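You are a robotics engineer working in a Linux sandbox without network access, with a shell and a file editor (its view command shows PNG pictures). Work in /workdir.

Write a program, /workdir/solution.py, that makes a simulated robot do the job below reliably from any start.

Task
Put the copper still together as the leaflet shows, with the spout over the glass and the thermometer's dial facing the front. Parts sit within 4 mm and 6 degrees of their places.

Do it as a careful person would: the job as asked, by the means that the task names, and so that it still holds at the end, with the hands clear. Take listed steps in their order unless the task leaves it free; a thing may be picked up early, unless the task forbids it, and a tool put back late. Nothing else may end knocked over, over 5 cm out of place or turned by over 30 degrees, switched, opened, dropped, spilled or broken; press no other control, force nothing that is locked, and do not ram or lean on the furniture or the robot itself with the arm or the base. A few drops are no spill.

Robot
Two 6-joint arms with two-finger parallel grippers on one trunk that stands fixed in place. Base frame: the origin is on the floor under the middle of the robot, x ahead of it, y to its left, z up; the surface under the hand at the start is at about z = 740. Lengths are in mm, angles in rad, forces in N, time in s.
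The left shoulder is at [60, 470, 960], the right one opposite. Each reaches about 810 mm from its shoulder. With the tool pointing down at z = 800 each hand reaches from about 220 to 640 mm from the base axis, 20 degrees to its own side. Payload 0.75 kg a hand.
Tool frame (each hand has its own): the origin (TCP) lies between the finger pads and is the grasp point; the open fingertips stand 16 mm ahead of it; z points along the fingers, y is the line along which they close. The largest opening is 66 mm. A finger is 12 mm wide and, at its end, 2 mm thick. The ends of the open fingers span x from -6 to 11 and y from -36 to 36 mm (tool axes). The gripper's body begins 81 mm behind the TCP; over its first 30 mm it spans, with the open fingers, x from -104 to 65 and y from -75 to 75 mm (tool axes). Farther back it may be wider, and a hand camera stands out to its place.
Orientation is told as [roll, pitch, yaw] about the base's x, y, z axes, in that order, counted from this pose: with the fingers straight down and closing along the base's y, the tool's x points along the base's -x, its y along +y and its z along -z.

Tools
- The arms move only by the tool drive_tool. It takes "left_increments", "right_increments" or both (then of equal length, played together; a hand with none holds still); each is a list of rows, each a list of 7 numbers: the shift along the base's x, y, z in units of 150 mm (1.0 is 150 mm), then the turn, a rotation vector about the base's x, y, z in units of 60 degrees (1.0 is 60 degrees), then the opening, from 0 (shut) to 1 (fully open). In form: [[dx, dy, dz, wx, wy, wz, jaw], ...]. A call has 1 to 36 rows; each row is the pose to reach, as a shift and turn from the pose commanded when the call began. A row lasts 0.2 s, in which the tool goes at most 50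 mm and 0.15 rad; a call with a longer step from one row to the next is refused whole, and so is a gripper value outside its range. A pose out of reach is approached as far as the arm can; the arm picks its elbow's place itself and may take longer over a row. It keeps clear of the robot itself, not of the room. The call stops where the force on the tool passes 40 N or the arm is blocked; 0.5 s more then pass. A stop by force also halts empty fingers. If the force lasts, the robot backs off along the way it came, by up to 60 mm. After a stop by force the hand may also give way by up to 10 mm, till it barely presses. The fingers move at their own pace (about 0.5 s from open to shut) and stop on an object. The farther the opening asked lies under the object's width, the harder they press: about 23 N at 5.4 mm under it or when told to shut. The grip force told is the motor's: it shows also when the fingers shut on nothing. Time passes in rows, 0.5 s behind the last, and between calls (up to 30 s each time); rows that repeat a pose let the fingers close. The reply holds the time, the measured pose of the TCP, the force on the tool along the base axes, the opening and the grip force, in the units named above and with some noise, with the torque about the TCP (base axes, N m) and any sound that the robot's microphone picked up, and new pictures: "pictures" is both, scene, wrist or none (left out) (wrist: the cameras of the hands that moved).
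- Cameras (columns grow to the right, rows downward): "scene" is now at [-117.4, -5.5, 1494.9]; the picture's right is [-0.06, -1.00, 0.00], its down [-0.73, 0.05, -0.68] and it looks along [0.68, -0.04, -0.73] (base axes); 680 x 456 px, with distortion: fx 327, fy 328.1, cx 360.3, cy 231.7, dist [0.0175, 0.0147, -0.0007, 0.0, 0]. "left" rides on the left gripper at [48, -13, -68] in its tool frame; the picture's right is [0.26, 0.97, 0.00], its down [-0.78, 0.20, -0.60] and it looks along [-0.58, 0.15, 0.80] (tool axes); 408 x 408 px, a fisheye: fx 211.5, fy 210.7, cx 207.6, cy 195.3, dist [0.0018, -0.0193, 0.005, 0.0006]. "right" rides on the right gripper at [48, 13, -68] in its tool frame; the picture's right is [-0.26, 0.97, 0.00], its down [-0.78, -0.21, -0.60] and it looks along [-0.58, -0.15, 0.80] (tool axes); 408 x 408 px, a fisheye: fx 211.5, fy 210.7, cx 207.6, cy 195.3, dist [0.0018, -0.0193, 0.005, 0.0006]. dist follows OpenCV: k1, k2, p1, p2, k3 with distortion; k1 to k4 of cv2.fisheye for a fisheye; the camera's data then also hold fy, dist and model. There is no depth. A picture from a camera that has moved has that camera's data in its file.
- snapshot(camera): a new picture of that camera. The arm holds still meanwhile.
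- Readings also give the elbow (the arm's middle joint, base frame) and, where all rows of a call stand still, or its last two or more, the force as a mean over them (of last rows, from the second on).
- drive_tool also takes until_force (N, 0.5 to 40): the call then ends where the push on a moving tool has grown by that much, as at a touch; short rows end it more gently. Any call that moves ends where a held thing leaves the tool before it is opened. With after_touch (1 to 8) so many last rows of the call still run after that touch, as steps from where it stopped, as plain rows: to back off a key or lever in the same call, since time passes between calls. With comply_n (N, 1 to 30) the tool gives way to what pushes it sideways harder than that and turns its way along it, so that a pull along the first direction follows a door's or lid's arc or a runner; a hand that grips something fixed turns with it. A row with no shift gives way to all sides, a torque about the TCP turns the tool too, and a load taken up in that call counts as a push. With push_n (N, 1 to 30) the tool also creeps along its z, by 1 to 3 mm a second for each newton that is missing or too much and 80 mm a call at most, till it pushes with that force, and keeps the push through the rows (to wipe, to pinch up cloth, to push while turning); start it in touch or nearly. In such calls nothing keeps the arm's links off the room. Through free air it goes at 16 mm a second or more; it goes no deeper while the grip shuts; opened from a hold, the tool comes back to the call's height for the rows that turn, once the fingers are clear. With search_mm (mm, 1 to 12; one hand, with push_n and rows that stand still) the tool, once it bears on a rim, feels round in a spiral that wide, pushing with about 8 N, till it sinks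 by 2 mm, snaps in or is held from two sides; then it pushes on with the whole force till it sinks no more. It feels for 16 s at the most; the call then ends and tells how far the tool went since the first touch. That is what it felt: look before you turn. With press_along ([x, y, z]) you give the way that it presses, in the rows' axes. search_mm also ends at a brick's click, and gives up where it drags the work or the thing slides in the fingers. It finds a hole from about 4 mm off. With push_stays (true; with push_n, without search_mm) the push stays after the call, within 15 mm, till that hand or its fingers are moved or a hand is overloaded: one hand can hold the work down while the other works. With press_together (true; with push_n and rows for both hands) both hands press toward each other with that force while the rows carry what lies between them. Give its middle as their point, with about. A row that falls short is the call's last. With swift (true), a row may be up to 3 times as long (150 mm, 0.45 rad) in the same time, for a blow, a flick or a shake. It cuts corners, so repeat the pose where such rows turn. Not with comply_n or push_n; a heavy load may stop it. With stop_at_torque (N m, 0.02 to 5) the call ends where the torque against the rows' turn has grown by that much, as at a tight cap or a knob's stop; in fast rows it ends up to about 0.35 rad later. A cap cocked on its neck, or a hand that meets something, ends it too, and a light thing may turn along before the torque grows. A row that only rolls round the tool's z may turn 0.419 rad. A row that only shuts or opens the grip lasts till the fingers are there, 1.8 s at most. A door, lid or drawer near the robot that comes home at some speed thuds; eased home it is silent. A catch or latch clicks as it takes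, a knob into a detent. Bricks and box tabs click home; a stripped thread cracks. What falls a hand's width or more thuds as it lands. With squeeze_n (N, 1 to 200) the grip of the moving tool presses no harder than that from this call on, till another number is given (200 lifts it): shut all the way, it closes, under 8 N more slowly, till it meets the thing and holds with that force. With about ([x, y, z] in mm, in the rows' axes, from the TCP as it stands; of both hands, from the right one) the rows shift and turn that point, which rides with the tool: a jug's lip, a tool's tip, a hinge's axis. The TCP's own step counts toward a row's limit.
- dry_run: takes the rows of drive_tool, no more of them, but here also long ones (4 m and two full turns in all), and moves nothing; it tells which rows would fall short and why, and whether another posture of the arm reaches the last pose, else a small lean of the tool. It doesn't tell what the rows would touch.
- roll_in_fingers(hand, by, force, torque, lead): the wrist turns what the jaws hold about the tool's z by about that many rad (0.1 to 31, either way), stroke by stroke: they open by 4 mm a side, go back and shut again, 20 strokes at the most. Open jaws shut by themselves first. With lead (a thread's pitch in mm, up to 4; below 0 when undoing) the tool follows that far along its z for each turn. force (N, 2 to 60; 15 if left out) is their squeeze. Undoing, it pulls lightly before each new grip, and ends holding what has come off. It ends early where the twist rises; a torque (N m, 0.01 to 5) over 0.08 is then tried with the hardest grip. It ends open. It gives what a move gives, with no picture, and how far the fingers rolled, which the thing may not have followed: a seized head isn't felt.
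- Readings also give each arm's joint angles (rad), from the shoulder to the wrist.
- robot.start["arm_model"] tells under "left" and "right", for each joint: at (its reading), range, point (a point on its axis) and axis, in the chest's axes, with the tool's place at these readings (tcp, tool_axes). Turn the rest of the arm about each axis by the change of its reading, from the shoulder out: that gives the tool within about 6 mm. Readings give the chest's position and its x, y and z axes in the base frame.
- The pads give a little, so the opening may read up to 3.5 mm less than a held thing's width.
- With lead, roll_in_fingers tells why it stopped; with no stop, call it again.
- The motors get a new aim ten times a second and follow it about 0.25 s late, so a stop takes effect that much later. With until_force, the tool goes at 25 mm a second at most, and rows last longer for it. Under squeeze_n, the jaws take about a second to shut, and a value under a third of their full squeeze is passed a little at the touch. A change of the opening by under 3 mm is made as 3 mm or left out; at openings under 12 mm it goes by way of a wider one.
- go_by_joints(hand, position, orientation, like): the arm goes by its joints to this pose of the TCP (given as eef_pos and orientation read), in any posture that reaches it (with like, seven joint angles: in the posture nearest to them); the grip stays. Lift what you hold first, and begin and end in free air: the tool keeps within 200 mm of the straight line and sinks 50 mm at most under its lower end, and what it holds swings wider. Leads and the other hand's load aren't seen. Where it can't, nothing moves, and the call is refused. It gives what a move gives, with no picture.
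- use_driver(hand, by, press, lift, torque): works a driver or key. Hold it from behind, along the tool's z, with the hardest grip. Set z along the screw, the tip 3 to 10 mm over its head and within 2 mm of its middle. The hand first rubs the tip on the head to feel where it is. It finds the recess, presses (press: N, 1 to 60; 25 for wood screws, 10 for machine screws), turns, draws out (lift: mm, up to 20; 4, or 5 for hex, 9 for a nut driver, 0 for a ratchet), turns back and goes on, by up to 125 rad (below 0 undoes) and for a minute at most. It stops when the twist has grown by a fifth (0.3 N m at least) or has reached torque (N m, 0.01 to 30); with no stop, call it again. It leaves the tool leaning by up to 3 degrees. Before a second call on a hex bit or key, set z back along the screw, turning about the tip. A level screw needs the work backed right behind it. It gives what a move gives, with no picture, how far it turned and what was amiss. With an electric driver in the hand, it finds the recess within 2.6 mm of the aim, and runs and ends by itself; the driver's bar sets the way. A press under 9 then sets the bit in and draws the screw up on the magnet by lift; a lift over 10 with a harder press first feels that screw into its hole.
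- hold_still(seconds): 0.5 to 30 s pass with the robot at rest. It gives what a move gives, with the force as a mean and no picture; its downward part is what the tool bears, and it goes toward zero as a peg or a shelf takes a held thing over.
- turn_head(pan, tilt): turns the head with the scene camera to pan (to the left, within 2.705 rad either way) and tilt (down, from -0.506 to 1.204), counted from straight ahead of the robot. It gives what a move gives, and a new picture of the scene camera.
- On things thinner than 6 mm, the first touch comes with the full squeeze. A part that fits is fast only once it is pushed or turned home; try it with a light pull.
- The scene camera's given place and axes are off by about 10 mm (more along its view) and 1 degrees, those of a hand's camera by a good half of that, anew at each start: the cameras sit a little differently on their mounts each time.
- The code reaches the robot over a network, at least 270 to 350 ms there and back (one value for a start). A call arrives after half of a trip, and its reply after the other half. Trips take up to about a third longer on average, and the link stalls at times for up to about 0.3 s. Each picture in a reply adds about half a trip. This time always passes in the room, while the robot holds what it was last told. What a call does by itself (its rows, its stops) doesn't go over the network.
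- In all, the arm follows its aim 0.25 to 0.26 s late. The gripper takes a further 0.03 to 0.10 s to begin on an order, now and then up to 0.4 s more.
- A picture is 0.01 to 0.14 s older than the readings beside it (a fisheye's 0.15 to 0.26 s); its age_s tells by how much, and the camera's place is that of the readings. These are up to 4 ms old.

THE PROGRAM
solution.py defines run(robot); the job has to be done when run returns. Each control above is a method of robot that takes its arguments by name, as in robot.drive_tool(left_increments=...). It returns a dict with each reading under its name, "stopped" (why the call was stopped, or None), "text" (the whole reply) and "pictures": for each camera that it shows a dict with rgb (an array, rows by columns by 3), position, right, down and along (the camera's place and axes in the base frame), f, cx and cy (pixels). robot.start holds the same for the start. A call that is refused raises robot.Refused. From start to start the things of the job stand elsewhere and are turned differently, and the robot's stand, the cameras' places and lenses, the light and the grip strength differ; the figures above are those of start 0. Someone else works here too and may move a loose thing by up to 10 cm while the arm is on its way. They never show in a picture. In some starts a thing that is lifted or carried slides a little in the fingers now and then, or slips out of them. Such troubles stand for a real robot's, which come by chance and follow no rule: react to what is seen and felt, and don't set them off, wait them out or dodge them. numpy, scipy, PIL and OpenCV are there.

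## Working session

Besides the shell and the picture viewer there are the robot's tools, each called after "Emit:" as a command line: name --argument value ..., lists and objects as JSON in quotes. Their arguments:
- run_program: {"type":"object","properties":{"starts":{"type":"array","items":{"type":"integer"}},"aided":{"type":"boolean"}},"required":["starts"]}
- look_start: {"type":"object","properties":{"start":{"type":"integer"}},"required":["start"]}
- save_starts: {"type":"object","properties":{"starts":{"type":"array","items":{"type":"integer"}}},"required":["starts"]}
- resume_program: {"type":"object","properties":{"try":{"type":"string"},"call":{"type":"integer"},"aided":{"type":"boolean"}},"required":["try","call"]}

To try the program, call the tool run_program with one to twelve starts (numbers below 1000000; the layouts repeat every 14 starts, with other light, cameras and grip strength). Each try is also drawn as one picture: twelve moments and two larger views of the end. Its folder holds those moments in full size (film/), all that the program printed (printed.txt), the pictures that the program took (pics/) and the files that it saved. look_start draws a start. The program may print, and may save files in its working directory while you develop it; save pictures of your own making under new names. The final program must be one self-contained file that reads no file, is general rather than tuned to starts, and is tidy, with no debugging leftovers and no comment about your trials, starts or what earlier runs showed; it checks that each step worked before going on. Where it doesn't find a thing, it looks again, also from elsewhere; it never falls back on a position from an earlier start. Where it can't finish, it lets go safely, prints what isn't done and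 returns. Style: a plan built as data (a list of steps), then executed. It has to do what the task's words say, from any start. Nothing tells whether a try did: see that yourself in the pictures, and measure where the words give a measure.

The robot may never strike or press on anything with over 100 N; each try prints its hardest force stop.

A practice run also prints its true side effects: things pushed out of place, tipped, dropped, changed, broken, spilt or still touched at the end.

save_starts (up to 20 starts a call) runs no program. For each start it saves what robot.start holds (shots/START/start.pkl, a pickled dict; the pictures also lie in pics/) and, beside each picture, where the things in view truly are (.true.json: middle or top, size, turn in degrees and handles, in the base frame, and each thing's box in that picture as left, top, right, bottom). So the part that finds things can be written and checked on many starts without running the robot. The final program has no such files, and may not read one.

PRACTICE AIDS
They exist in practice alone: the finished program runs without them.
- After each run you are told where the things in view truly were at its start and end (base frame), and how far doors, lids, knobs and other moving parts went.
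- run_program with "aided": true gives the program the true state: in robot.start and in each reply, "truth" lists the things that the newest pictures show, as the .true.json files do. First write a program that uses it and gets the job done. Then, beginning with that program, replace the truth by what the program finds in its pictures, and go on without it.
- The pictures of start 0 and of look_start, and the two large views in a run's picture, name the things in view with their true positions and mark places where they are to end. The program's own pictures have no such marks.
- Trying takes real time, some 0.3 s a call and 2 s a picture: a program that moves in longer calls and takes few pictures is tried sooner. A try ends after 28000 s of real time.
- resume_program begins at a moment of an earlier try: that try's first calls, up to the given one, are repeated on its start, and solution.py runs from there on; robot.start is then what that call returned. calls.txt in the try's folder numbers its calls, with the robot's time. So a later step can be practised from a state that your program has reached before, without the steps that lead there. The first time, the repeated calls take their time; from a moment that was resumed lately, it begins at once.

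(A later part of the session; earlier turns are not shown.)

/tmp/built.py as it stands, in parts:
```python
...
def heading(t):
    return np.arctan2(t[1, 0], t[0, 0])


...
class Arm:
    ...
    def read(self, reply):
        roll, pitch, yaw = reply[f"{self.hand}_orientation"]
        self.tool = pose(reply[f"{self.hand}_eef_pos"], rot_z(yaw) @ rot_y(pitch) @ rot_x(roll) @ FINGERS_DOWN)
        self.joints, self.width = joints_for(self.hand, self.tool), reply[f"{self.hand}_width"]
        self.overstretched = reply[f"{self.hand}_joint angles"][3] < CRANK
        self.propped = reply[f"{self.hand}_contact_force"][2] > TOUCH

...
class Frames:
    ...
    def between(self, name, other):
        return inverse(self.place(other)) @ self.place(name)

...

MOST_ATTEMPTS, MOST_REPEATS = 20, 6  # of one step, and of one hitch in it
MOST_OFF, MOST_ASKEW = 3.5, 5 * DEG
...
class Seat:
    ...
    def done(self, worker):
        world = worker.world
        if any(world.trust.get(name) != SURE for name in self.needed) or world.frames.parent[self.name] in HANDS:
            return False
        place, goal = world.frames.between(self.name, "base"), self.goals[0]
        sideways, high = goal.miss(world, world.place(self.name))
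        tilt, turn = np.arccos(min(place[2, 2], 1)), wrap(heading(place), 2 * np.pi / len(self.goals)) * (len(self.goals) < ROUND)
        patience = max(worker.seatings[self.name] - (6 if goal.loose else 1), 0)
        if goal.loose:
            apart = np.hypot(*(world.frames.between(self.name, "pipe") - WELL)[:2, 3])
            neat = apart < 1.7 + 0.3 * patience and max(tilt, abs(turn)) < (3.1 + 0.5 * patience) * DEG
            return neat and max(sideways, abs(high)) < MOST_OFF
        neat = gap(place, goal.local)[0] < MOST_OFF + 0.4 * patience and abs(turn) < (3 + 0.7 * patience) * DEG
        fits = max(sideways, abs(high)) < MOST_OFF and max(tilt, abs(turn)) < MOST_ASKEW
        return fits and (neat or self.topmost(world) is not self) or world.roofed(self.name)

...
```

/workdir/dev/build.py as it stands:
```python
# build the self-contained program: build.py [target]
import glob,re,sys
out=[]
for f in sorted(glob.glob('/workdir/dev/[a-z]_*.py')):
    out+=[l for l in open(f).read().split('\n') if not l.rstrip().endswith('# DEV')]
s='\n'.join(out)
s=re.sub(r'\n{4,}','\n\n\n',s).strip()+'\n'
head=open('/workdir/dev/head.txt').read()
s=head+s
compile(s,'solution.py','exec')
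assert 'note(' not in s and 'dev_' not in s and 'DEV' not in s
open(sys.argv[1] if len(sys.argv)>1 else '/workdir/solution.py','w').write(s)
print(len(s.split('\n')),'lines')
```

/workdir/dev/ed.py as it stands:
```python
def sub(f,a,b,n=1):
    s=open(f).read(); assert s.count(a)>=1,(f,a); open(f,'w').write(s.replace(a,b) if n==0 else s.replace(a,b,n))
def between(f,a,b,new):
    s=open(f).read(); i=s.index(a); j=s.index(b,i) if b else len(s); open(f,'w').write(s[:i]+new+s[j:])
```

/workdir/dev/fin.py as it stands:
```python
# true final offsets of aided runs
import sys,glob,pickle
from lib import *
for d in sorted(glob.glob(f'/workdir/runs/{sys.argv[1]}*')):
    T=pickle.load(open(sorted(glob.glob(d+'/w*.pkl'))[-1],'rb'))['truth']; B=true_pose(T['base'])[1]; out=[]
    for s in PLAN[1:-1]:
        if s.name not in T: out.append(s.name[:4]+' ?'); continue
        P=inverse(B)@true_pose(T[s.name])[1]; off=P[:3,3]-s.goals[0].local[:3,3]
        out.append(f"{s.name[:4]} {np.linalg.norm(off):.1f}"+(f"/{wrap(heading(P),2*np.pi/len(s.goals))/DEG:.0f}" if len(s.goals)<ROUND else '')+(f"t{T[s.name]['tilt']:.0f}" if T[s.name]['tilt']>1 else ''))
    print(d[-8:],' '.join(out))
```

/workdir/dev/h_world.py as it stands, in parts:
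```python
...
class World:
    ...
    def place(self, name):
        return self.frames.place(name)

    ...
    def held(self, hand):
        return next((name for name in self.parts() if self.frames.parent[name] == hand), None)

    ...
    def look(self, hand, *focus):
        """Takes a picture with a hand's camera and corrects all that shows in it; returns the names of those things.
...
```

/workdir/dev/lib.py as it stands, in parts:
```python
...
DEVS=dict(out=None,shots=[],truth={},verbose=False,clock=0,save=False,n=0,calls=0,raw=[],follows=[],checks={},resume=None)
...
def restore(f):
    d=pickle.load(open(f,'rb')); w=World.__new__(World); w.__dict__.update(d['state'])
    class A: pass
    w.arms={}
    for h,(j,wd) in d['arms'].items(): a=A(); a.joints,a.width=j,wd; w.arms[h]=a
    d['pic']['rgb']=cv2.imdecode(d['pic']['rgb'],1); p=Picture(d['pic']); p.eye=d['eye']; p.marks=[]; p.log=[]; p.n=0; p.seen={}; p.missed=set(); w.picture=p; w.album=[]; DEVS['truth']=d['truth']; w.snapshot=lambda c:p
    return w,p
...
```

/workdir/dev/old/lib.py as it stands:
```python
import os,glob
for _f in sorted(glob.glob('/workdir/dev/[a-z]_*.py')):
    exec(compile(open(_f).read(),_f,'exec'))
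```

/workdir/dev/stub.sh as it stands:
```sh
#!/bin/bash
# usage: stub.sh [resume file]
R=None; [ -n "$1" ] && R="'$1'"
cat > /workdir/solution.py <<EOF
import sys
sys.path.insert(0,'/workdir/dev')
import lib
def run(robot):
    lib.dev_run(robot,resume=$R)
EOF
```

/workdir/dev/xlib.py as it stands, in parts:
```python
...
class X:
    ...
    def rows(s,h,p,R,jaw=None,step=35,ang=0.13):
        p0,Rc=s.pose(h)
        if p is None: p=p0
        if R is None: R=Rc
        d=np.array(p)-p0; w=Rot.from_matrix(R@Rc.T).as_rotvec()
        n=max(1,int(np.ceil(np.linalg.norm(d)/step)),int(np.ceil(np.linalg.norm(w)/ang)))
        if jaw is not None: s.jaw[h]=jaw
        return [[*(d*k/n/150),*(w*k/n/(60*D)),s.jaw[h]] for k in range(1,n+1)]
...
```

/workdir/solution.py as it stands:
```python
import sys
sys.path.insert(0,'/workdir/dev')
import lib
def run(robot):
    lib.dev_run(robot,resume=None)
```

```bash
cd /workdir/dev; cat > t80.py <<'E'
from lib import *
import re
DEVS['out']=open('/dev/null','w')
for d in sorted(glob.glob('/workdir/runs/031_*')+glob.glob('/workdir/runs/030_*')+glob.glob('/workdir/runs/026_*')+glob.glob('/workdir/runs/025_*')):
    L=open(d+'/out.txt').read().split('\n'); last=None; rows=[]; plan=None; rel=None
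    def state(n):
        w,p=restore(f'{d}/w{n:03d}.pkl'); w.look(p.eye.split()[0],'thermometer'); return w,p
    for l in L:
        if l.startswith('   #'): last=int(l.split()[0][1:])
        if 'plan twist thermometer' in l or 'plan thermometer' in l: plan=('T' if 'twist' in l else 'P')+l.split(':')[1].split()[0][0]+l.split('width')[1].split()[0][:2]
        if plan and 'opened' in l: rel=last
        if rel and 'check thermometer' in l and float(l.split()[2])<6:
            w0,p0=state(rel); hand=w0.frames.parent['thermometer']
            a=(w0.frames.between('thermometer','pipe')-WELL)[:3,3]; g=w0.frames.between(hand,'pipe')
            w,p=state(last); b=(w.frames.between('thermometer','pipe')-WELL)[:3,3]
            rows.append(f'{plan} z[{g[0,2]:.1f},{g[1,2]:.1f}] held({a[0]:.1f},{a[1]:.1f},{a[2]:.1f})->({b[0]:.1f},{b[1]:.1f})'); rel=None
    if len(rows)>1: print(d[-12:]); [print('    ',r) for r in rows]
E
timeout 550 python t80.py 2>&1 | tail -120
```

```text
     Pr33 z[-1.0,-0.1] held(0.3,-0.7,-1.7)->(-1.3,-3.3)
     Tr11 z[-0.6,-0.0] held(-0.0,0.4,0.3)->(-0.1,-2.6)
     Tr11 z[-0.8,-0.0] held(-0.3,0.0,-0.1)->(0.1,0.9)
025_start103
     Pr11 z[0.6,-0.1] held(0.8,1.2,1.3)->(-1.0,3.8)
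     Tl11 z[-0.3,0.1] held(0.8,0.2,1.1)->(-2.1,-1.4)
     Tl11 z[-0.5,0.0] held(1.6,0.3,1.9)->(-2.1,-1.5)
     Tl11 z[-0.6,0.0] held(2.7,-0.4,3.7)->(-3.4,0.8)
     Tl11 z[-0.3,0.1] held(0.3,-1.1,0.9)->(-1.8,-0.4)
025_start104
     Pr11 z[0.2,0.1] held(-0.3,-0.3,0.6)->(-0.5,1.2)
     Tr11 z[0.5,-0.0] held(0.2,0.4,0.8)->(0.6,2.0)
     Tr11 z[0.5,-0.0] held(-0.3,0.6,0.7)->(1.1,1.9)
     Tr11 z[0.5,-0.0] held(-0.2,-0.1,0.7)->(0.0,-1.4)
025_start105
     Pr33 z[0.1,-0.8] held(0.2,1.5,1.2)->(-0.4,2.5)
     Tr11 z[-0.5,-0.0] held(-0.2,0.3,0.8)->(-0.5,2.6)
     Tr11 z[-0.8,-0.0] held(-0.4,0.8,0.7)->(-2.5,-1.0)
     Tr11 z[-0.8,0.0] held(-4.0,0.5,3.5)->(-3.6,-1.8)
     Tr11 z[-0.5,0.0] held(-0.6,0.2,-0.3)->(-1.2,-1.1)
026_start106
     Pr11 z[0.5,-0.0] held(-0.1,-0.1,-0.2)->(1.2,1.6)
     Tl11 z[0.5,-0.0] held(0.2,-0.1,0.5)->(2.4,0.4)
     Tl11 z[0.6,0.0] held(-0.3,0.1,-0.0)->(0.9,-2.6)
     Tl11 z[0.6,-0.0] held(-0.1,-0.3,0.1)->(-1.1,2.3)
     Tl11 z[0.5,-0.0] held(0.7,0.3,0.5)->(0.2,0.5)
026_start107
     Pr33 z[-0.7,-0.5] held(0.1,-0.3,0.5)->(-0.3,-2.7)
     Tr11 z[-0.8,0.0] held(-0.4,0.0,0.1)->(-0.2,-0.5)
026_start108
     Pr33 z[0.8,0.0] held(-0.5,1.0,0.5)->(1.5,-0.8)
     Tr11 z[0.5,-0.0] held(-0.2,0.7,0.3)->(0.7,-1.8)
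     Tl11 z[0.5,-0.0] held(0.2,0.2,-0.5)->(1.3,2.1)
     Tl11 z[0.5,0.0] held(-0.2,-0.1,-0.3)->(-0.2,0.0)
026_start109
     Pr11 z[-0.8,0.0] held(-1.6,-0.4,0.9)->(1.0,1.8)
     Tl11 z[0.5,-0.0] held(0.3,-0.4,-0.6)->(-1.5,1.0)
     Tl11 z[0.5,0.0] held(-0.3,-0.5,0.3)->(2.3,0.3)
     Tl11 z[0.6,0.0] held(-0.2,-0.3,0.4)->(0.1,1.9)
026_start110
     Pr33 z[-0.9,0.4] held(-0.4,0.8,-0.8)->(1.3,-1.0)
     Tl11 z[0.8,-0.1] held(-0.3,0.6,0.1)->(0.3,-1.4)
026_start111
     Pr11 z[-0.6,0.0] held(-0.6,0.1,-1.0)->(1.2,-1.6)
     Tr11 z[-0.6,0.0] held(0.2,-0.7,-1.4)->(1.7,-2.3)
     Tr11 z[-0.6,0.0] held(-0.7,-0.7,0.8)->(1.7,-1.8)
     Tr11 z[-0.5,0.0] held(0.2,-0.2,0.3)->(0.2,-1.5)
     Tr11 z[-0.6,0.0] held(-0.4,-0.9,1.3)->(2.0,-2.4)
     Tr11 z[-0.7,0.1] held(-1.7,-2.6,2.1)->(1.2,-2.8)
     Tr11 z[-0.5,0.1] held(-0.4,-0.5,0.1)->(0.2,-2.0)
026_start113
     Pr33 z[0.2,0.6] held(-0.4,0.4,-0.4)->(-1.0,3.5)
     Tl11 z[0.5,-0.0] held(0.1,0.4,0.9)->(2.1,1.8)
     Tl11 z[0.5,-0.0] held(0.3,0.2,0.4)->(0.0,-0.1)
026_start114
     Pr11 z[-0.3,0.4] held(-0.0,0.7,1.3)->(-0.5,3.1)
     Tl11 z[0.8,0.0] held(-0.4,0.2,0.3)->(-0.6,-2.3)
     Tr11 z[0.5,-0.0] held(0.2,0.4,0.1)->(0.3,0.4)
026_start115
     Pr11 z[-0.0,-0.9] held(0.0,-0.1,1.1)->(0.2,0.1)
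     Tl33 z[-0.7,-0.2] held(-0.5,-0.1,-0.3)->(-2.3,0.4)
     Tl11 z[-0.5,0.0] held(0.4,-0.5,-0.2)->(-1.4,-1.7)
     Tl11 z[-0.6,0.0] held(0.2,0.1,-0.1)->(1.1,-1.5)
030_start142
     Pr11 z[-0.3,0.4] held(0.2,0.0,0.9)->(-0.3,0.7)
     Tl11 z[0.9,-0.0] held(-0.3,-0.0,-0.5)->(-2.4,-0.8)
     Tr11 z[0.5,-0.0] held(-0.4,-0.1,-1.7)->(-1.2,0.4)
030_start143
     Pr11 z[0.0,-0.8] held(-0.1,-0.4,-0.2)->(-0.0,-1.6)
     Tl33 z[-0.7,-0.3] held(0.5,-0.7,-0.6)->(0.8,-0.5)
030_start144
     Pr33 z[-1.0,-0.2] held(-0.0,-0.5,-1.0)->(1.8,0.7)
     Tr11 z[-0.7,-0.0] held(0.2,-0.5,0.0)->(0.1,-0.1)
030_start147
     Pr33 z[-0.0,-0.9] held(0.2,-0.2,-0.3)->(-1.5,-2.2)
     Tr11 z[-0.5,-0.0] held(-0.2,-0.3,-0.0)->(0.6,-0.2)
030_start149
     Pr33 z[-0.3,-0.7] held(0.3,0.4,-0.4)->(1.4,2.2)
     Tr11 z[-0.6,-0.0] held(-0.0,0.1,0.2)->(-0.6,0.1)
031_start150
     Pr33 z[0.9,0.1] held(-0.0,-0.4,-0.3)->(-1.8,1.8)
     Tr11 z[0.6,-0.0] held(0.0,0.4,0.3)->(1.7,1.2)
     Tr11 z[0.6,0.0] held(-0.1,0.2,0.1)->(-0.7,-2.6)
     Tl11 z[0.5,-0.0] held(-0.2,0.2,-0.6)->(1.9,1.5)
     Tl11 z[0.5,0.1] held(-0.3,-0.7,0.3)->(-1.4,-3.0)
     Tl11 z[0.5,0.1] held(-0.2,-1.1,0.0)->(1.4,1.3)
     Tl11 z[0.6,0.0] held(-0.0,0.1,-0.5)->(-1.2,-0.6)
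031_start151
     Pr11 z[-0.9,-0.1] held(-0.3,0.9,-0.7)->(2.3,-0.9)
     Tl11 z[0.5,0.0] held(-0.3,-0.4,-0.0)->(1.8,-0.4)
     Tl11 z[0.5,0.0] held(-0.0,-0.4,0.1)->(-0.1,0.3)
031_start152
     Pr33 z[0.0,0.9] held(-0.1,0.1,-0.2)->(-1.3,-1.6)
     Tl11 z[0.5,-0.0] held(-0.5,-0.1,0.3)->(1.9,0.7)
031_start154
     Pr11 z[0.5,-0.1] held(1.0,0.9,2.7)->(0.7,-0.9)
     Tr11 z[0.5,-0.0] held(0.4,0.4,0.7)->(-0.1,2.5)
     Tr11 z[0.5,-0.0] held(0.2,0.3,0.8)->(2.6,0.8)
     Tr11 z[0.5,-0.0] held(0.4,0.4,0.6)->(-0.4,3.0)
     Tr11 z[0.5,0.0] held(0.2,0.2,0.9)->(2.0,-1.1)
     Tr11 z[0.5,-0.1] held(-0.4,1.0,0.6)->(0.4,-2.0)
     Tr11 z[0.5,-0.0] held(-0.1,0.3,0.6)->(2.6,0.3)
     Tr11 z[0.5,-0.0] held(0.4,0.7,0.8)->(1.9,-1.1)
     Tr11 z[0.5,-0.0] held(0.3,0.0,0.7)->(-0.0,0.1)
031_start155
     Pr33 z[0.3,0.7] held(0.1,0.9,-0.5)->(-0.9,-2.1)
     Tl11 z[0.5,-0.0] held(0.2,-0.1,-0.1)->(0.5,-0.1)
031_start156
     Pr11 z[-0.2,0.5] held(-0.1,0.4,0.7)->(0.4,2.4)
     Tl11 z[0.8,-0.0] held(-0.1,0.0,-0.2)->(0.7,0.4)
031_start157
     Pr11 z[0.0,-0.9] held(-0.1,-0.5,-0.6)->(0.2,2.2)
     Tl33 z[-0.7,-0.2] held(-0.0,-0.5,0.8)->(0.0,-0.8)
031_start158
     Pr33 z[-1.0,-0.1] held(0.2,-0.3,0.5)->(2.4,-0.0)
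     Tr11 z[-0.6,-0.0] held(0.0,0.0,-0.2)->(-0.3,-2.3)
     Tr11 z[-0.7,-0.0] held(0.1,-0.2,-0.0)->(1.6,-1.7)
     Tr11 z[-0.6,-0.0] held(-0.5,-0.1,0.4)->(1.1,-2.0)
     Tr11 z[-0.7,0.0] held(0.2,-0.7,1.2)->(1.4,0.9)
     Tr11 z[-0.6,0.0] held(0.4,-0.7,-0.2)->(0.3,0.2)
```

```bash
cd /workdir/dev; cat > e1.py <<'E'
from ed import *
sub('k_run.py','MOST_ATTEMPTS, MOST_REPEATS = 20, 6','MOST_ATTEMPTS, MOST_REPEATS = 24, 6')
sub('k_run.py','(6 if goal.loose else 1)','(9 if goal.loose else 1)')
E
PYTHONPATH=. python e1.py; python build.py /tmp/built.py; ./stub.sh
```

```text
2503 lines
```

Emit:
run_program --starts '[160,161,162,163,164,165,166,167,168,169,170]'

```text
start 160: the program ran to its end; ended at 867 s after 348 calls; force stops 0; side effects: none; picture: runs/032_start160/film.png
truly, at the start (base frame, mm): still base middle [436.0, 13.0, 779.0], turned 10.0 degrees; spirit burner middle [558.0, 316.0, 758.0], turned 149.0 degrees; iron trivet middle [679.0, 275.0, 769.0], turned 157.0 degrees; copper pot middle [414.0, 222.0, 784.0], turned 88.0 degrees; onion head middle [626.0, 456.0, 779.0], turned 145.0 degrees; tasting glass middle [416.0, -419.0, 764.0], turned -170.0 degrees; cooling bucket middle [408.0, -232.0, 792.0], turned 101.0 degrees; swan neck pipe middle [622.0, -255.0, 799.0], turned -86.0 degrees; dial thermometer middle [792.0, -389.0, 753.0], turned 178.0 degrees; pipe holder middle [624.0, -283.0, 770.0], turned -86.0 degrees
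truly, at the end (base frame, mm): still base middle [436.0, 13.0, 779.0], turned 10.0 degrees; iron trivet middle [351.0, -2.0, 777.0], turned 130.0 degrees; copper pot middle [353.0, 2.0, 842.0], turned -170.0 degrees; onion head middle [353.0, 2.0, 913.0], turned 175.0 degrees; tasting glass middle [566.0, 35.0, 780.0], turned 86.0 degrees; cooling bucket middle [512.0, 26.0, 864.0], turned 8.0 degrees; swan neck pipe middle [423.0, 13.0, 951.0], turned 9.0 degrees; dial thermometer middle [384.0, 7.0, 1011.0], turned 10.0 degrees

start 161: the program ran to its end; ended at 736 s after 302 calls; force stops 0; side effects: none; picture: runs/032_start161/film.png
truly, at the start (base frame, mm): still base middle [423.0, -60.0, 779.0], turned -160.0 degrees; spirit burner middle [532.0, 132.0, 758.0], turned 132.0 degrees; iron trivet middle [651.0, 236.0, 769.0], turned -66.0 degrees; copper pot middle [407.0, 306.0, 784.0], turned 17.0 degrees; onion head middle [736.0, 383.0, 779.0], turned -173.0 degrees; tasting glass middle [471.0, -509.0, 764.0], turned -43.0 degrees; cooling bucket middle [493.0, -321.0, 792.0], turned 8.0 degrees; swan neck pipe middle [671.0, -310.0, 799.0], turned -108.0 degrees; dial thermometer middle [633.0, -476.0, 746.0], turned -32.0 degrees
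truly, at the end (base frame, mm): still base middle [424.0, -61.0, 779.0], turned -160.0 degrees; spirit burner middle [504.0, -32.0, 774.0], turned 41.0 degrees; iron trivet middle [507.0, -30.0, 777.0], turned -40.0 degrees; copper pot middle [505.0, -34.0, 842.0], turned -160.0 degrees; onion head middle [505.0, -34.0, 913.0], turned 157.0 degrees; tasting glass middle [301.0, -105.0, 780.0], turned -35.0 degrees; cooling bucket middle [352.0, -86.0, 864.0], turned -161.0 degrees; swan neck pipe middle [439.0, -56.0, 951.0], turned -162.0 degrees; dial thermometer middle [477.0, -43.0, 1011.0], turned -161.0 degrees

start 162: the program ran to its end; ended at 659 s after 277 calls; force stops 0; side effects: none; picture: runs/032_start162/film.png
truly, at the start (base frame, mm): still base middle [377.0, 28.0, 779.0], turned -2.0 degrees; spirit burner middle [432.0, 461.0, 758.0], turned -178.0 degrees; iron trivet middle [679.0, 289.0, 769.0], turned 89.0 degrees; copper pot middle [440.0, 310.0, 784.0], turned -10.0 degrees; onion head middle [649.0, 513.0, 779.0], turned -146.0 degrees; tasting glass middle [544.0, -252.0, 764.0], turned -9.0 degrees; cooling bucket middle [484.0, -151.0, 792.0], turned -5.0 degrees; swan neck pipe middle [650.0, -186.0, 799.0], turned -91.0 degrees; dial thermometer middle [642.0, -344.0, 766.0], turned -40.0 degrees; pipe holder middle [650.0, -213.0, 770.0], turned -91.0 degrees
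truly, at the end (base frame, mm): still base middle [377.0, 28.0, 779.0], turned -2.0 degrees; iron trivet middle [291.0, 33.0, 777.0], turned -1.0 degrees; copper pot middle [290.0, 31.0, 842.0], turned 178.0 degrees; onion head middle [290.0, 30.0, 913.0], turned -7.0 degrees; tasting glass middle [508.0, 23.0, 780.0], turned -85.0 degrees; cooling bucket middle [452.0, 25.0, 864.0], turned -2.0 degrees; swan neck pipe middle [361.0, 29.0, 951.0], turned -2.0 degrees; dial thermometer middle [320.0, 30.0, 1011.0], turned -1.0 degrees

start 163: the program ran to its end; ended at 1059 s after 410 calls; force stops 0; side effects: none; picture: runs/032_start163/film.png
truly, at the start (base frame, mm): still base middle [451.0, -3.0, 779.0], turned -151.0 degrees; spirit burner middle [714.0, 337.0, 758.0], turned -85.0 degrees; iron trivet middle [607.0, 231.0, 769.0], turned 2.0 degrees; copper pot middle [388.0, 275.0, 784.0], turned 6.0 degrees; onion head middle [404.0, 523.0, 779.0], turned -28.0 degrees; tasting glass middle [517.0, -371.0, 764.0], turned -89.0 degrees; cooling bucket middle [323.0, -254.0, 792.0], turned 135.0 degrees; swan neck pipe middle [626.0, -294.0, 799.0], turned -107.0 degrees; dial thermometer middle [642.0, -468.0, 746.0], turned -52.0 degrees; pipe holder middle [618.0, -321.0, 770.0], turned -107.0 degrees
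truly, at the end (base frame, mm): still base middle [451.0, -3.0, 779.0], turned -151.0 degrees; iron trivet middle [527.0, 41.0, 777.0], turned -32.0 degrees; copper pot middle [527.0, 39.0, 842.0], turned -152.0 degrees; onion head middle [527.0, 40.0, 913.0], turned 49.0 degrees; tasting glass middle [336.0, -65.0, 780.0], turned 103.0 degrees; cooling bucket middle [386.0, -38.0, 864.0], turned -152.0 degrees; swan neck pipe middle [465.0, 6.0, 951.0], turned -151.0 degrees; dial thermometer middle [499.0, 25.0, 1011.0], turned -150.0 degrees

start 164: the program ran to its end; ended at 902 s after 364 calls; force stops 0; side effects: none; picture: runs/032_start164/film.png
truly, at the start (base frame, mm): still base middle [470.0, -5.0, 779.0], turned 0.0 degrees; spirit burner middle [349.0, 368.0, 758.0], turned 48.0 degrees; iron trivet middle [647.0, 315.0, 769.0], turned 52.0 degrees; copper pot middle [410.0, 225.0, 784.0], turned 147.0 degrees; onion head middle [618.0, 483.0, 779.0], turned 138.0 degrees; tasting glass middle [515.0, -407.0, 764.0], turned -67.0 degrees; cooling bucket middle [399.0, -286.0, 792.0], turned -12.0 degrees; swan neck pipe middle [594.0, -256.0, 799.0], turned -86.0 degrees; dial thermometer middle [650.0, -432.0, 746.0], turned -5.0 degrees; pipe holder middle [596.0, -283.0, 770.0], turned -86.0 degrees
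truly, at the end (base frame, mm): still base middle [470.0, -5.0, 779.0], turned 0.0 degrees; iron trivet middle [384.0, -3.0, 777.0], turned 0.0 degrees; copper pot middle [385.0, -7.0, 842.0], turned -1.0 degrees; onion head middle [385.0, -7.0, 913.0], turned 176.0 degrees; tasting glass middle [601.0, -6.0, 780.0], turned -149.0 degrees; cooling bucket middle [546.0, -5.0, 864.0], turned 0.0 degrees; swan neck pipe middle [455.0, -7.0, 951.0], turned 1.0 degrees; dial thermometer middle [416.0, -8.0, 1011.0], turned 0.0 degrees

start 165: the program ran to its end; ended at 704 s after 292 calls; force stops 0; side effects: none; picture: runs/032_start165/film.png
truly, at the start (base frame, mm): still base middle [351.0, -121.0, 779.0], turned -76.0 degrees; spirit burner middle [514.0, 487.0, 758.0], turned -113.0 degrees; iron trivet middle [626.0, 106.0, 769.0], turned 35.0 degrees; copper pot middle [356.0, 269.0, 784.0], turned 166.0 degrees; onion head middle [510.0, 298.0, 779.0], turned -175.0 degrees; tasting glass middle [376.0, -435.0, 764.0], turned -107.0 degrees; cooling bucket middle [628.0, -50.0, 792.0], turned -10.0 degrees; swan neck pipe middle [611.0, -232.0, 799.0], turned -108.0 degrees; dial thermometer middle [524.0, -476.0, 753.0], turned -107.0 degrees
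truly, at the end (base frame, mm): still base middle [351.0, -121.0, 779.0], turned -76.0 degrees; iron trivet middle [335.0, -37.0, 777.0], turned -76.0 degrees; copper pot middle [333.0, -39.0, 842.0], turned -76.0 degrees; onion head middle [333.0, -39.0, 913.0], turned 145.0 degrees; tasting glass middle [383.0, -248.0, 780.0], turned -14.0 degrees; cooling bucket middle [371.0, -194.0, 864.0], turned -77.0 degrees; swan neck pipe middle [349.0, -106.0, 951.0], turned -76.0 degrees; dial thermometer middle [339.0, -68.0, 1011.0], turned -76.0 degrees

start 166: the program ran to its end; ended at 966 s after 376 calls; force stops 0; side effects: none; picture: runs/032_start166/film.png
truly, at the start (base frame, mm): still base middle [395.0, -114.0, 779.0], turned -59.0 degrees; spirit burner middle [449.0, 331.0, 758.0], turned 42.0 degrees; iron trivet middle [589.0, 178.0, 769.0], turned 26.0 degrees; copper pot middle [383.0, 198.0, 784.0], turned -14.0 degrees; onion head middle [613.0, 396.0, 779.0], turned 125.0 degrees; tasting glass middle [443.0, -387.0, 764.0], turned -40.0 degrees; cooling bucket middle [736.0, -341.0, 792.0], turned -62.0 degrees; swan neck pipe middle [593.0, -219.0, 799.0], turned -91.0 degrees; dial thermometer middle [660.0, -306.0, 746.0], turned -45.0 degrees; pipe holder middle [593.0, -246.0, 770.0], turned -91.0 degrees
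truly, at the end (base frame, mm): still base middle [395.0, -114.0, 779.0], turned -59.0 degrees; iron trivet middle [354.0, -38.0, 777.0], turned -59.0 degrees; copper pot middle [350.0, -40.0, 842.0], turned 122.0 degrees; onion head middle [351.0, -40.0, 913.0], turned 33.0 degrees; tasting glass middle [463.0, -227.0, 780.0], turned 159.0 degrees; cooling bucket middle [434.0, -178.0, 864.0], turned -60.0 degrees; swan neck pipe middle [386.0, -100.0, 951.0], turned -58.0 degrees; dial thermometer middle [365.0, -66.0, 1011.0], turned -59.0 degrees
While trying to put the trivet in its place: the trivet has slipped out of the fingers

start 167: the program ran to its end; ended at 939 s after 412 calls; force stops 0; side effects: none; picture: runs/032_start167/film.png
truly, at the start (base frame, mm): still base middle [346.0, -73.0, 779.0], turned -98.0 degrees; spirit burner middle [652.0, -91.0, 758.0], turned 1.0 degrees; iron trivet middle [618.0, 169.0, 769.0], turned -124.0 degrees; copper pot middle [329.0, 238.0, 784.0], turned -24.0 degrees; onion head middle [513.0, 339.0, 779.0], turned 95.0 degrees; tasting glass middle [457.0, -424.0, 764.0], turned -114.0 degrees; cooling bucket middle [311.0, -387.0, 792.0], turned 17.0 degrees; swan neck pipe middle [654.0, -253.0, 799.0], turned -104.0 degrees; dial thermometer middle [626.0, -415.0, 766.0], turned -131.0 degrees; pipe holder middle [647.0, -280.0, 770.0], turned -104.0 degrees
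truly, at the end (base frame, mm): still base middle [346.0, -72.0, 779.0], turned -98.0 degrees; iron trivet middle [361.0, 13.0, 777.0], turned -98.0 degrees; copper pot middle [357.0, 15.0, 842.0], turned 82.0 degrees; onion head middle [356.0, 15.0, 913.0], turned -63.0 degrees; tasting glass middle [328.0, -200.0, 780.0], turned -41.0 degrees; cooling bucket middle [336.0, -145.0, 864.0], turned -97.0 degrees; swan neck pipe middle [347.0, -54.0, 951.0], turned -97.0 degrees; dial thermometer middle [352.0, -16.0, 1011.0], turned -97.0 degrees

start 168: the program ran to its end; ended at 1003 s after 428 calls; force stops 0; side effects: none; picture: runs/032_start168/film.png
truly, at the start (base frame, mm): still base middle [359.0, -82.0, 779.0], turned 87.0 degrees; spirit burner middle [326.0, 295.0, 758.0], turned 93.0 degrees; iron trivet middle [711.0, 192.0, 769.0], turned -51.0 degrees; copper pot middle [454.0, 178.0, 784.0], turned 4.0 degrees; onion head middle [617.0, 353.0, 779.0], turned -132.0 degrees; tasting glass middle [383.0, -504.0, 764.0], turned 141.0 degrees; cooling bucket middle [442.0, -356.0, 792.0], turned -63.0 degrees; swan neck pipe middle [643.0, -277.0, 799.0], turned -85.0 degrees; dial thermometer middle [799.0, -394.0, 753.0], turned 160.0 degrees; pipe holder middle [645.0, -305.0, 770.0], turned -85.0 degrees
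truly, at the end (base frame, mm): still base middle [359.0, -81.0, 779.0], turned 87.0 degrees; spirit burner middle [355.0, -166.0, 774.0], turned 156.0 degrees; iron trivet middle [351.0, -166.0, 777.0], turned 87.0 degrees; copper pot middle [354.0, -166.0, 842.0], turned 87.0 degrees; onion head middle [355.0, -166.0, 913.0], turned 115.0 degrees; tasting glass middle [366.0, 50.0, 780.0], turned 18.0 degrees; cooling bucket middle [364.0, -6.0, 864.0], turned 87.0 degrees; swan neck pipe middle [359.0, -97.0, 951.0], turned 87.0 degrees; dial thermometer middle [357.0, -138.0, 1011.0], turned 87.0 degrees
While trying to put the burner in its place: the burner isn't where it was

start 169: the program ran to its end; ended at 780 s after 324 calls; force stops 0; side effects: none; picture: runs/032_start169/film.png
truly, at the start (base frame, mm): still base middle [458.0, 39.0, 779.0], turned -27.0 degrees; spirit burner middle [593.0, 364.0, 758.0], turned 80.0 degrees; iron trivet middle [751.0, 337.0, 769.0], turned -134.0 degrees; copper pot middle [462.0, 324.0, 784.0], turned -177.0 degrees; onion head middle [564.0, 474.0, 779.0], turned -2.0 degrees; tasting glass middle [419.0, -256.0, 764.0], turned -95.0 degrees; cooling bucket middle [747.0, -346.0, 792.0], turned -67.0 degrees; swan neck pipe middle [614.0, -245.0, 799.0], turned -92.0 degrees; dial thermometer middle [610.0, -367.0, 778.0], turned -92.0 degrees; pipe holder middle [613.0, -273.0, 770.0], turned -92.0 degrees
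truly, at the end (base frame, mm): still base middle [458.0, 39.0, 779.0], turned -27.0 degrees; iron trivet middle [386.0, 75.0, 777.0], turned -147.0 degrees; copper pot middle [384.0, 76.0, 842.0], turned 153.0 degrees; onion head middle [383.0, 76.0, 913.0], turned 103.0 degrees; tasting glass middle [575.0, -21.0, 780.0], turned 132.0 degrees; cooling bucket middle [525.0, 4.0, 864.0], turned -27.0 degrees; swan neck pipe middle [445.0, 45.0, 951.0], turned -27.0 degrees; dial thermometer middle [410.0, 63.0, 1011.0], turned -27.0 degrees

start 170: the program ran to its end; ended at 820 s after 334 calls; force stops 0; side effects: none; picture: runs/032_start170/film.png
truly, at the start (base frame, mm): still base middle [452.0, -56.0, 779.0], turned 0.0 degrees; spirit burner middle [623.0, 147.0, 758.0], turned 140.0 degrees; iron trivet middle [526.0, 309.0, 769.0], turned 143.0 degrees; copper pot middle [322.0, 326.0, 784.0], turned -116.0 degrees; onion head middle [725.0, 322.0, 779.0], turned -59.0 degrees; tasting glass middle [404.0, -383.0, 764.0], turned -124.0 degrees; cooling bucket middle [445.0, -262.0, 792.0], turned 70.0 degrees; swan neck pipe middle [635.0, -257.0, 799.0], turned -80.0 degrees; dial thermometer middle [706.0, -367.0, 766.0], turned -138.0 degrees; pipe holder middle [640.0, -284.0, 770.0], turned -80.0 degrees
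truly, at the end (base frame, mm): still base middle [453.0, -56.0, 779.0], turned 0.0 degrees; iron trivet middle [366.0, -60.0, 777.0], turned 120.0 degrees; copper pot middle [369.0, -58.0, 842.0], turned 0.0 degrees; onion head middle [368.0, -58.0, 913.0], turned -77.0 degrees; tasting glass middle [585.0, -55.0, 780.0], turned 149.0 degrees; cooling bucket middle [528.0, -55.0, 864.0], turned 0.0 degrees; swan neck pipe middle [437.0, -57.0, 951.0], turned 1.0 degrees; dial thermometer middle [397.0, -58.0, 1011.0], turned 1.0 degrees
While trying to put the burner in its place: the burner has slipped out of the fingers
```

```bash
cd /workdir/dev; cat > fin2.py <<'E'
# estimated final offsets against the base (last saved world)
import sys
from lib import *
DEVS['out']=open('/dev/null','w')
for d in sorted(glob.glob(f'/workdir/runs/{sys.argv[1]}*')):
    w,p=restore(sorted(glob.glob(d+'/w*.pkl'))[-1]); out=[]
    for s in PLAN[1:-1]:
        P=w.frames.between(s.name,'base'); off=P[:3,3]-s.goals[0].local[:3,3]
        out.append(f"{s.name[:4]}({off[0]:4.1f},{off[1]:4.1f})")
    print(d[-3:],' '.join(out), f"yaw {heading(w.place('base'))/DEG:.1f}")
E
python fin2.py 032; python fin.py 030; grep -E "check (trivet|pot|head)" ../runs/032_start160/out.txt | uniq | head -20; sed -n 140,160p d_parts.py | cut -c1-200; grep -c "drawing out" ../runs/032*/out.txt | grep -v ":0"; grep -h "out of reach" ../runs/032*/out.txt | head -3
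```

```text
160 burn(-0.0,-0.1) triv( 0.8,-0.0) pot( 0.8, 1.9) head( 0.9, 1.9) glas( 1.0,-0.3) buck( 1.0,-0.4) pipe( 1.0, 1.8) ther( 1.6, 1.9) yaw 9.3
161 burn( 0.1, 1.0) triv(-1.0, 1.4) pot(-0.8, 2.6) head(-0.4, 2.5) glas(-1.1, 0.3) buck(-0.1, 0.4) pipe(-0.5, 0.4) ther(-0.6, 2.3) yaw -160.5
162 burn(-0.8, 0.3) triv(-1.0,-0.5) pot(-1.4, 0.7) head(-1.7, 0.4) glas( 0.4,-0.3) buck(-0.4,-0.3) pipe(-1.3, 0.7) ther(-1.7, 0.9) yaw -1.1
163 burn(-0.5, 0.7) triv(-0.3, 0.1) pot(-1.6,-0.4) head(-2.2,-0.8) glas(-0.7,-0.3) buck(-1.2, 0.1) pipe(-1.9,-1.1) ther(-1.1,-0.9) yaw -151.6
164 burn( 0.1,-0.3) triv(-0.7,-1.2) pot(-0.1,-1.8) head(-0.3,-2.2) glas(-0.6, 0.1) buck(-0.1, 0.4) pipe(-0.3,-1.0) ther( 0.7,-2.8) yaw -0.1
165 burn(-0.0,-0.9) triv( 1.2, 1.0) pot( 1.4, 1.5) head( 0.8, 2.3) glas( 0.3,-0.1) buck(-0.1, 1.2) pipe( 0.7, 1.9) ther( 1.1, 0.8) yaw -75.2
166 burn(-1.1,-0.9) triv(-0.8, 1.1) pot(-1.9,-0.3) head(-1.7, 1.0) glas( 0.8, 0.0) buck(-0.6, 0.5) pipe(-1.3, 0.2) ther(-1.5,-0.2) yaw -59.2
167 burn(-0.9,-0.4) triv(-0.7,-0.4) pot(-2.3,-2.3) head(-2.2,-2.7) glas(-1.0, 0.1) buck(-1.0,-0.8) pipe(-2.1,-2.4) ther(-1.7,-2.7) yaw -97.7
168 burn( 0.0,-0.1) triv( 0.1, 0.7) pot(-0.2, 0.7) head(-0.6,-1.0) glas( 0.5, 0.4) buck(-0.5,-0.2) pipe(-1.4,-0.3) ther(-2.4,-0.6) yaw 86.5
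169 burn( 0.2,-0.7) triv( 1.1, 0.4) pot( 1.6, 0.3) head( 0.8,-0.7) glas( 0.8,-0.2) buck( 0.3,-0.5) pipe( 0.1,-1.3) ther( 0.8,-1.0) yaw -26.9
170 burn( 0.6,-0.7) triv(-0.6,-0.3) pot( 1.6,-1.2) head( 1.1,-1.3) glas( 1.3,-0.3) buck(-0.4, 0.3) pipe(-0.3,-0.7) ther(-0.1,-1.8) yaw 1.2
start140 burn 463.0 triv 502.4/-18 pot 363.5/-83 head 597.5 glas 553.6 buck 326.8/-150 pipe 305.2/63t93 ther 568.9/73t62
start141 burn 355.9 triv 449.7/13 pot 265.3/30 head 456.1 glas 282.8 buck 418.7/-40 pipe 485.4/-140t93 ther 530.0/-65t3
start142 burn 2.2 triv 3.0/0 pot 3.6/0 head 2.9 glas 2.0 buck 1.1/0 pipe 1.4/1 ther 2.2/2
start143 burn 0.8 triv 1.3/0 pot 0.9/0 head 1.8 glas 1.3 buck 0.8/1 pipe 1.5/0 ther 2.8/0
start144 burn 1.0 triv 0.6/0 pot 1.6/1 head 1.3 glas 0.9 buck 1.3/1 pipe 0.4/0 ther 0.7/1
start145 burn 1.8 triv 0.7/0 pot 2.6/0 head 1.9 glas 0.5 buck 1.8/3 pipe 1.3/0 ther 2.0/2
start146 burn 1.1 triv 2.6/-1 pot 1.9/-1 head 1.2 glas 1.9 buck 1.0/0 pipe 0.6/0 ther 1.6/0
start147 burn 0.9 triv 2.2/0 pot 2.9/0 head 1.9 glas 0.4 buck 1.1/0 pipe 1.6/1 ther 1.9/0
start148 burn 1.0 triv 1.3/0 pot 1.6/1 head 1.2 glas 1.8 buck 1.7/0 pipe 1.8/0 ther 2.9/1
start149 burn 1.1 triv 2.2/0 pot 2.4/0 head 2.1 glas 1.0 buck 2.6/0 pipe 1.1/2 ther 1.6/1
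  check trivet 431.1 -8.4 mm tilt 0.2 turn 26.8 
  check pot 231.5 -58.5 mm tilt 0.1 turn 79.0 
  check head 531.8 -134.6 mm tilt 0.2 turn 0.0 
  check trivet 0.8 0.0 mm tilt 0.3 turn -0.2 
  check pot 1.6 -0.2 mm tilt 0.3 turn 0.1 
  check head 0.5 0.8 mm tilt 0.3 turn -0.0 
    return Part([body], ROUND, grips + bar_pinches((0, 0, 31), UP, 12.0, 2.0, 5.0), [(1, 0, 0)])


def make_trivet():
    band = lathe(("iron", (46.3, 42), (50.1, 42)), ("iron", (50.1, 57.6)), ("iron", (46.3, 57.6)),
                 ("iron", (46.3, 42)), ("iron", (46.4, 42)))
    legs = [rod("iron", 3.55, 0, 54.5).at(pose(around(a, 53.4))) for a in LEG_ANGLES]
    angles = (LEG_ANGLES[:, None] + np.arange(24, 97, 12) * DEG).ravel()
    grips = wall_pinches(48.2, 51, 3.8, angles, 7.0) + wall_pinches(48.2, 47, 3.8, angles, 4.0, 2.0)
    grips += [grip for a in LEG_ANGLES for grip in pinches(around(a, 53.4, 24), UP, 7.1, around(a + 90 * DEG), 6.0, 4.0)]
    return Part([band, *legs], 3, grips, [(0, -0.95, -0.29)])


def make_pot():
    body = lathe(("copper", (0, 0), (36.5, 0)),
                 ("copper", (53.3, 6.7), (60.85, 32), (57.15, 50), (42.4, 64.9), (26.5, 70.5)),
                 ("copper", (26.5, 87.6)), ("copper", (23.2, 87.6)), ("hollow", (23.2, 60)), ("hollow", (0, 60)))
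    loop = rounded([(50, -18.2, 45.15), (78.85, -18.2, 58.35), (78.85, 18.2, 58.35), (50, 18.2, 45.15)], 14.7)
    handles = [tube("brass", 2.75, loop, (-13.2, 0, 28.85)).at(pose(rot=rot_z(a))) for a in (0, np.pi)]
    return Part([body, *handles], 2, bar_pinches((0, 0, 81), UP, 52.6, 6), axis=np.eye(4), telltale=(0, 0, 1))

    ease out of reach
```

```bash
cd /workdir/runs; awk '/plan trivet/{f=1} /STEP.*head/{f=0} f' 032_start160/out.txt | grep -vE "^   #" | cut -c1-140; sed -n 112,139p ../dev/d_parts.py | cut -c1-200
```

```text
  plan trivet: left cost 0.2 of 0.2 (direct 0.2) width 3.8 swivel 0 tilt 16
    approach 28: off 49.8 mm 0.2 deg [  0.3  -1.1 -49.8]
    approach 0: off 28.2 mm 0.3 deg [  3.4  -1.8 -27.9]
    approach 0: off 2.2 mm 0.4 deg [0.9 0.1 2. ]
    closed: width 4.6 of 3.8, grip off [ 1.   0.   1.7 -0.6  0.3 -0.1]
  to base [-85.    0.    8.2] 0
    to 14 [0. 0. 0.] off [-0.9 -0.1 12.2] [1.7, -1.1, 0.2] 
    to -3.0 [0. 0. 0.] off [ 1.  -0.   0.1] [-0.9, -0.7, 10.3] 
    opened 
    released 
  check pot 231.5 -58.5 mm tilt 0.1 turn 79.0 
STEP c119 t357 put the pot in its place unsure: []
  check pot 231.5 -58.5 mm tilt 0.1 turn 79.0 
  plan pot: left cost 0.0 of 0.0 (direct 0.0) width 52.6 swivel 0 tilt 0
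    approach 28: off 51.7 mm 0.2 deg [ -0.1  -0.4 -51.7]
    approach 0: off 25.8 mm 0.4 deg [ -0.   -0.3 -25.8]
    approach 0: off 0.8 mm 0.3 deg [-0.2 -0.3 -0.6]
    closed: width 53.7 of 52.6, grip off [-0.5  0.  -0.5 -0.1  0.1 -0.2]
  to base [-85.   0.  58.] 180
    to 14 [0. 0. 0.] off [ 0.2  1.9 10.5] [1.3, -2.0, -0.4] 
    to -3.0 [0. 0. 0.] off [2.3 0.3 0.2] [3.1, -3.7, 12.3] 
    opened 
    released 
  check head 531.8 -134.6 mm tilt 0.2 turn 0.0 
        spins = lambda tilt: np.linspace(0, 2 * np.pi / self.symmetry, int(16 * np.sin(tilt) / self.symmetry) + 1, False)
        places = [self.resting(around(spin, np.sin(tilt), -np.cos(tilt))) for tilt in np.arange(0, 181, 20) * DEG for spin in spins(tilt)]
        height = lambda place: carry(place, self.cloud)[:, 2].mean()
        return [place for place in places if place[2, 2] > -0.85 or height(place) < height(places[0])]

    def resting(self, down):
        rot = turn_onto(down, -UP)
        return pose((0, 0, TABLE_Z - np.min(self.shape.faces @ rot[2])), rot)


def wall_pinches(radius, z, width, angles, beyond, drawback=0.0):
    return [grip for a in angles for grip in pinches(around(a, radius, z), UP, width, around(a), beyond, drawback)]


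def make_base():
    holes = [lathe(("pit", (0, 16.2), (5, 16.3)), ("pit", (0, 16.4))).at(pose(around(a, 53.2) - (85, 0, 0)))
             for a in LEG_ANGLES]
    pedestal = lathe(("iron", (0, 16.3), (23.9, 16.3)), ("iron", (23.9, 17)), ("iron", (7.7, 32.5)),
                     ("iron", (7.7, 68.7)), ("iron", (44.8, 68.7)), ("iron", (44.8, 79.3)),
                     ("iron", (41.3, 79.3)), ("iron", (41.3, 73)), ("iron", (0, 73)))
    return Part([box("walnut", (-165.1, 165.1), (-72.1, 72.1), (0, 16.3)), *holes, pedestal.at(pose((55.1, 0, 0))),
                 hoop("brass", 27.2, 3.2, (-85, 0, 19)), hoop("brass", 19.8, 3.2, (131.3, 0, 19))])


def make_burner():
    body = lathe(("brass", (0, 0), (23.95, 0)), ("brass", (23.95, 16.7)), ("brass", (5.4, 25.1)),
                 ("brass", (5.4, 29.9)), ("brass", (3.2, 29.9)), ("steel", (3.2, 34)), ("steel", (0, 34)))
    grips = bar_pinches((0, 0, 13), UP, 47.9, 4.5) + bar_pinches((0, 0, 17), UP, 47.9, 5.5, 1.5)
```

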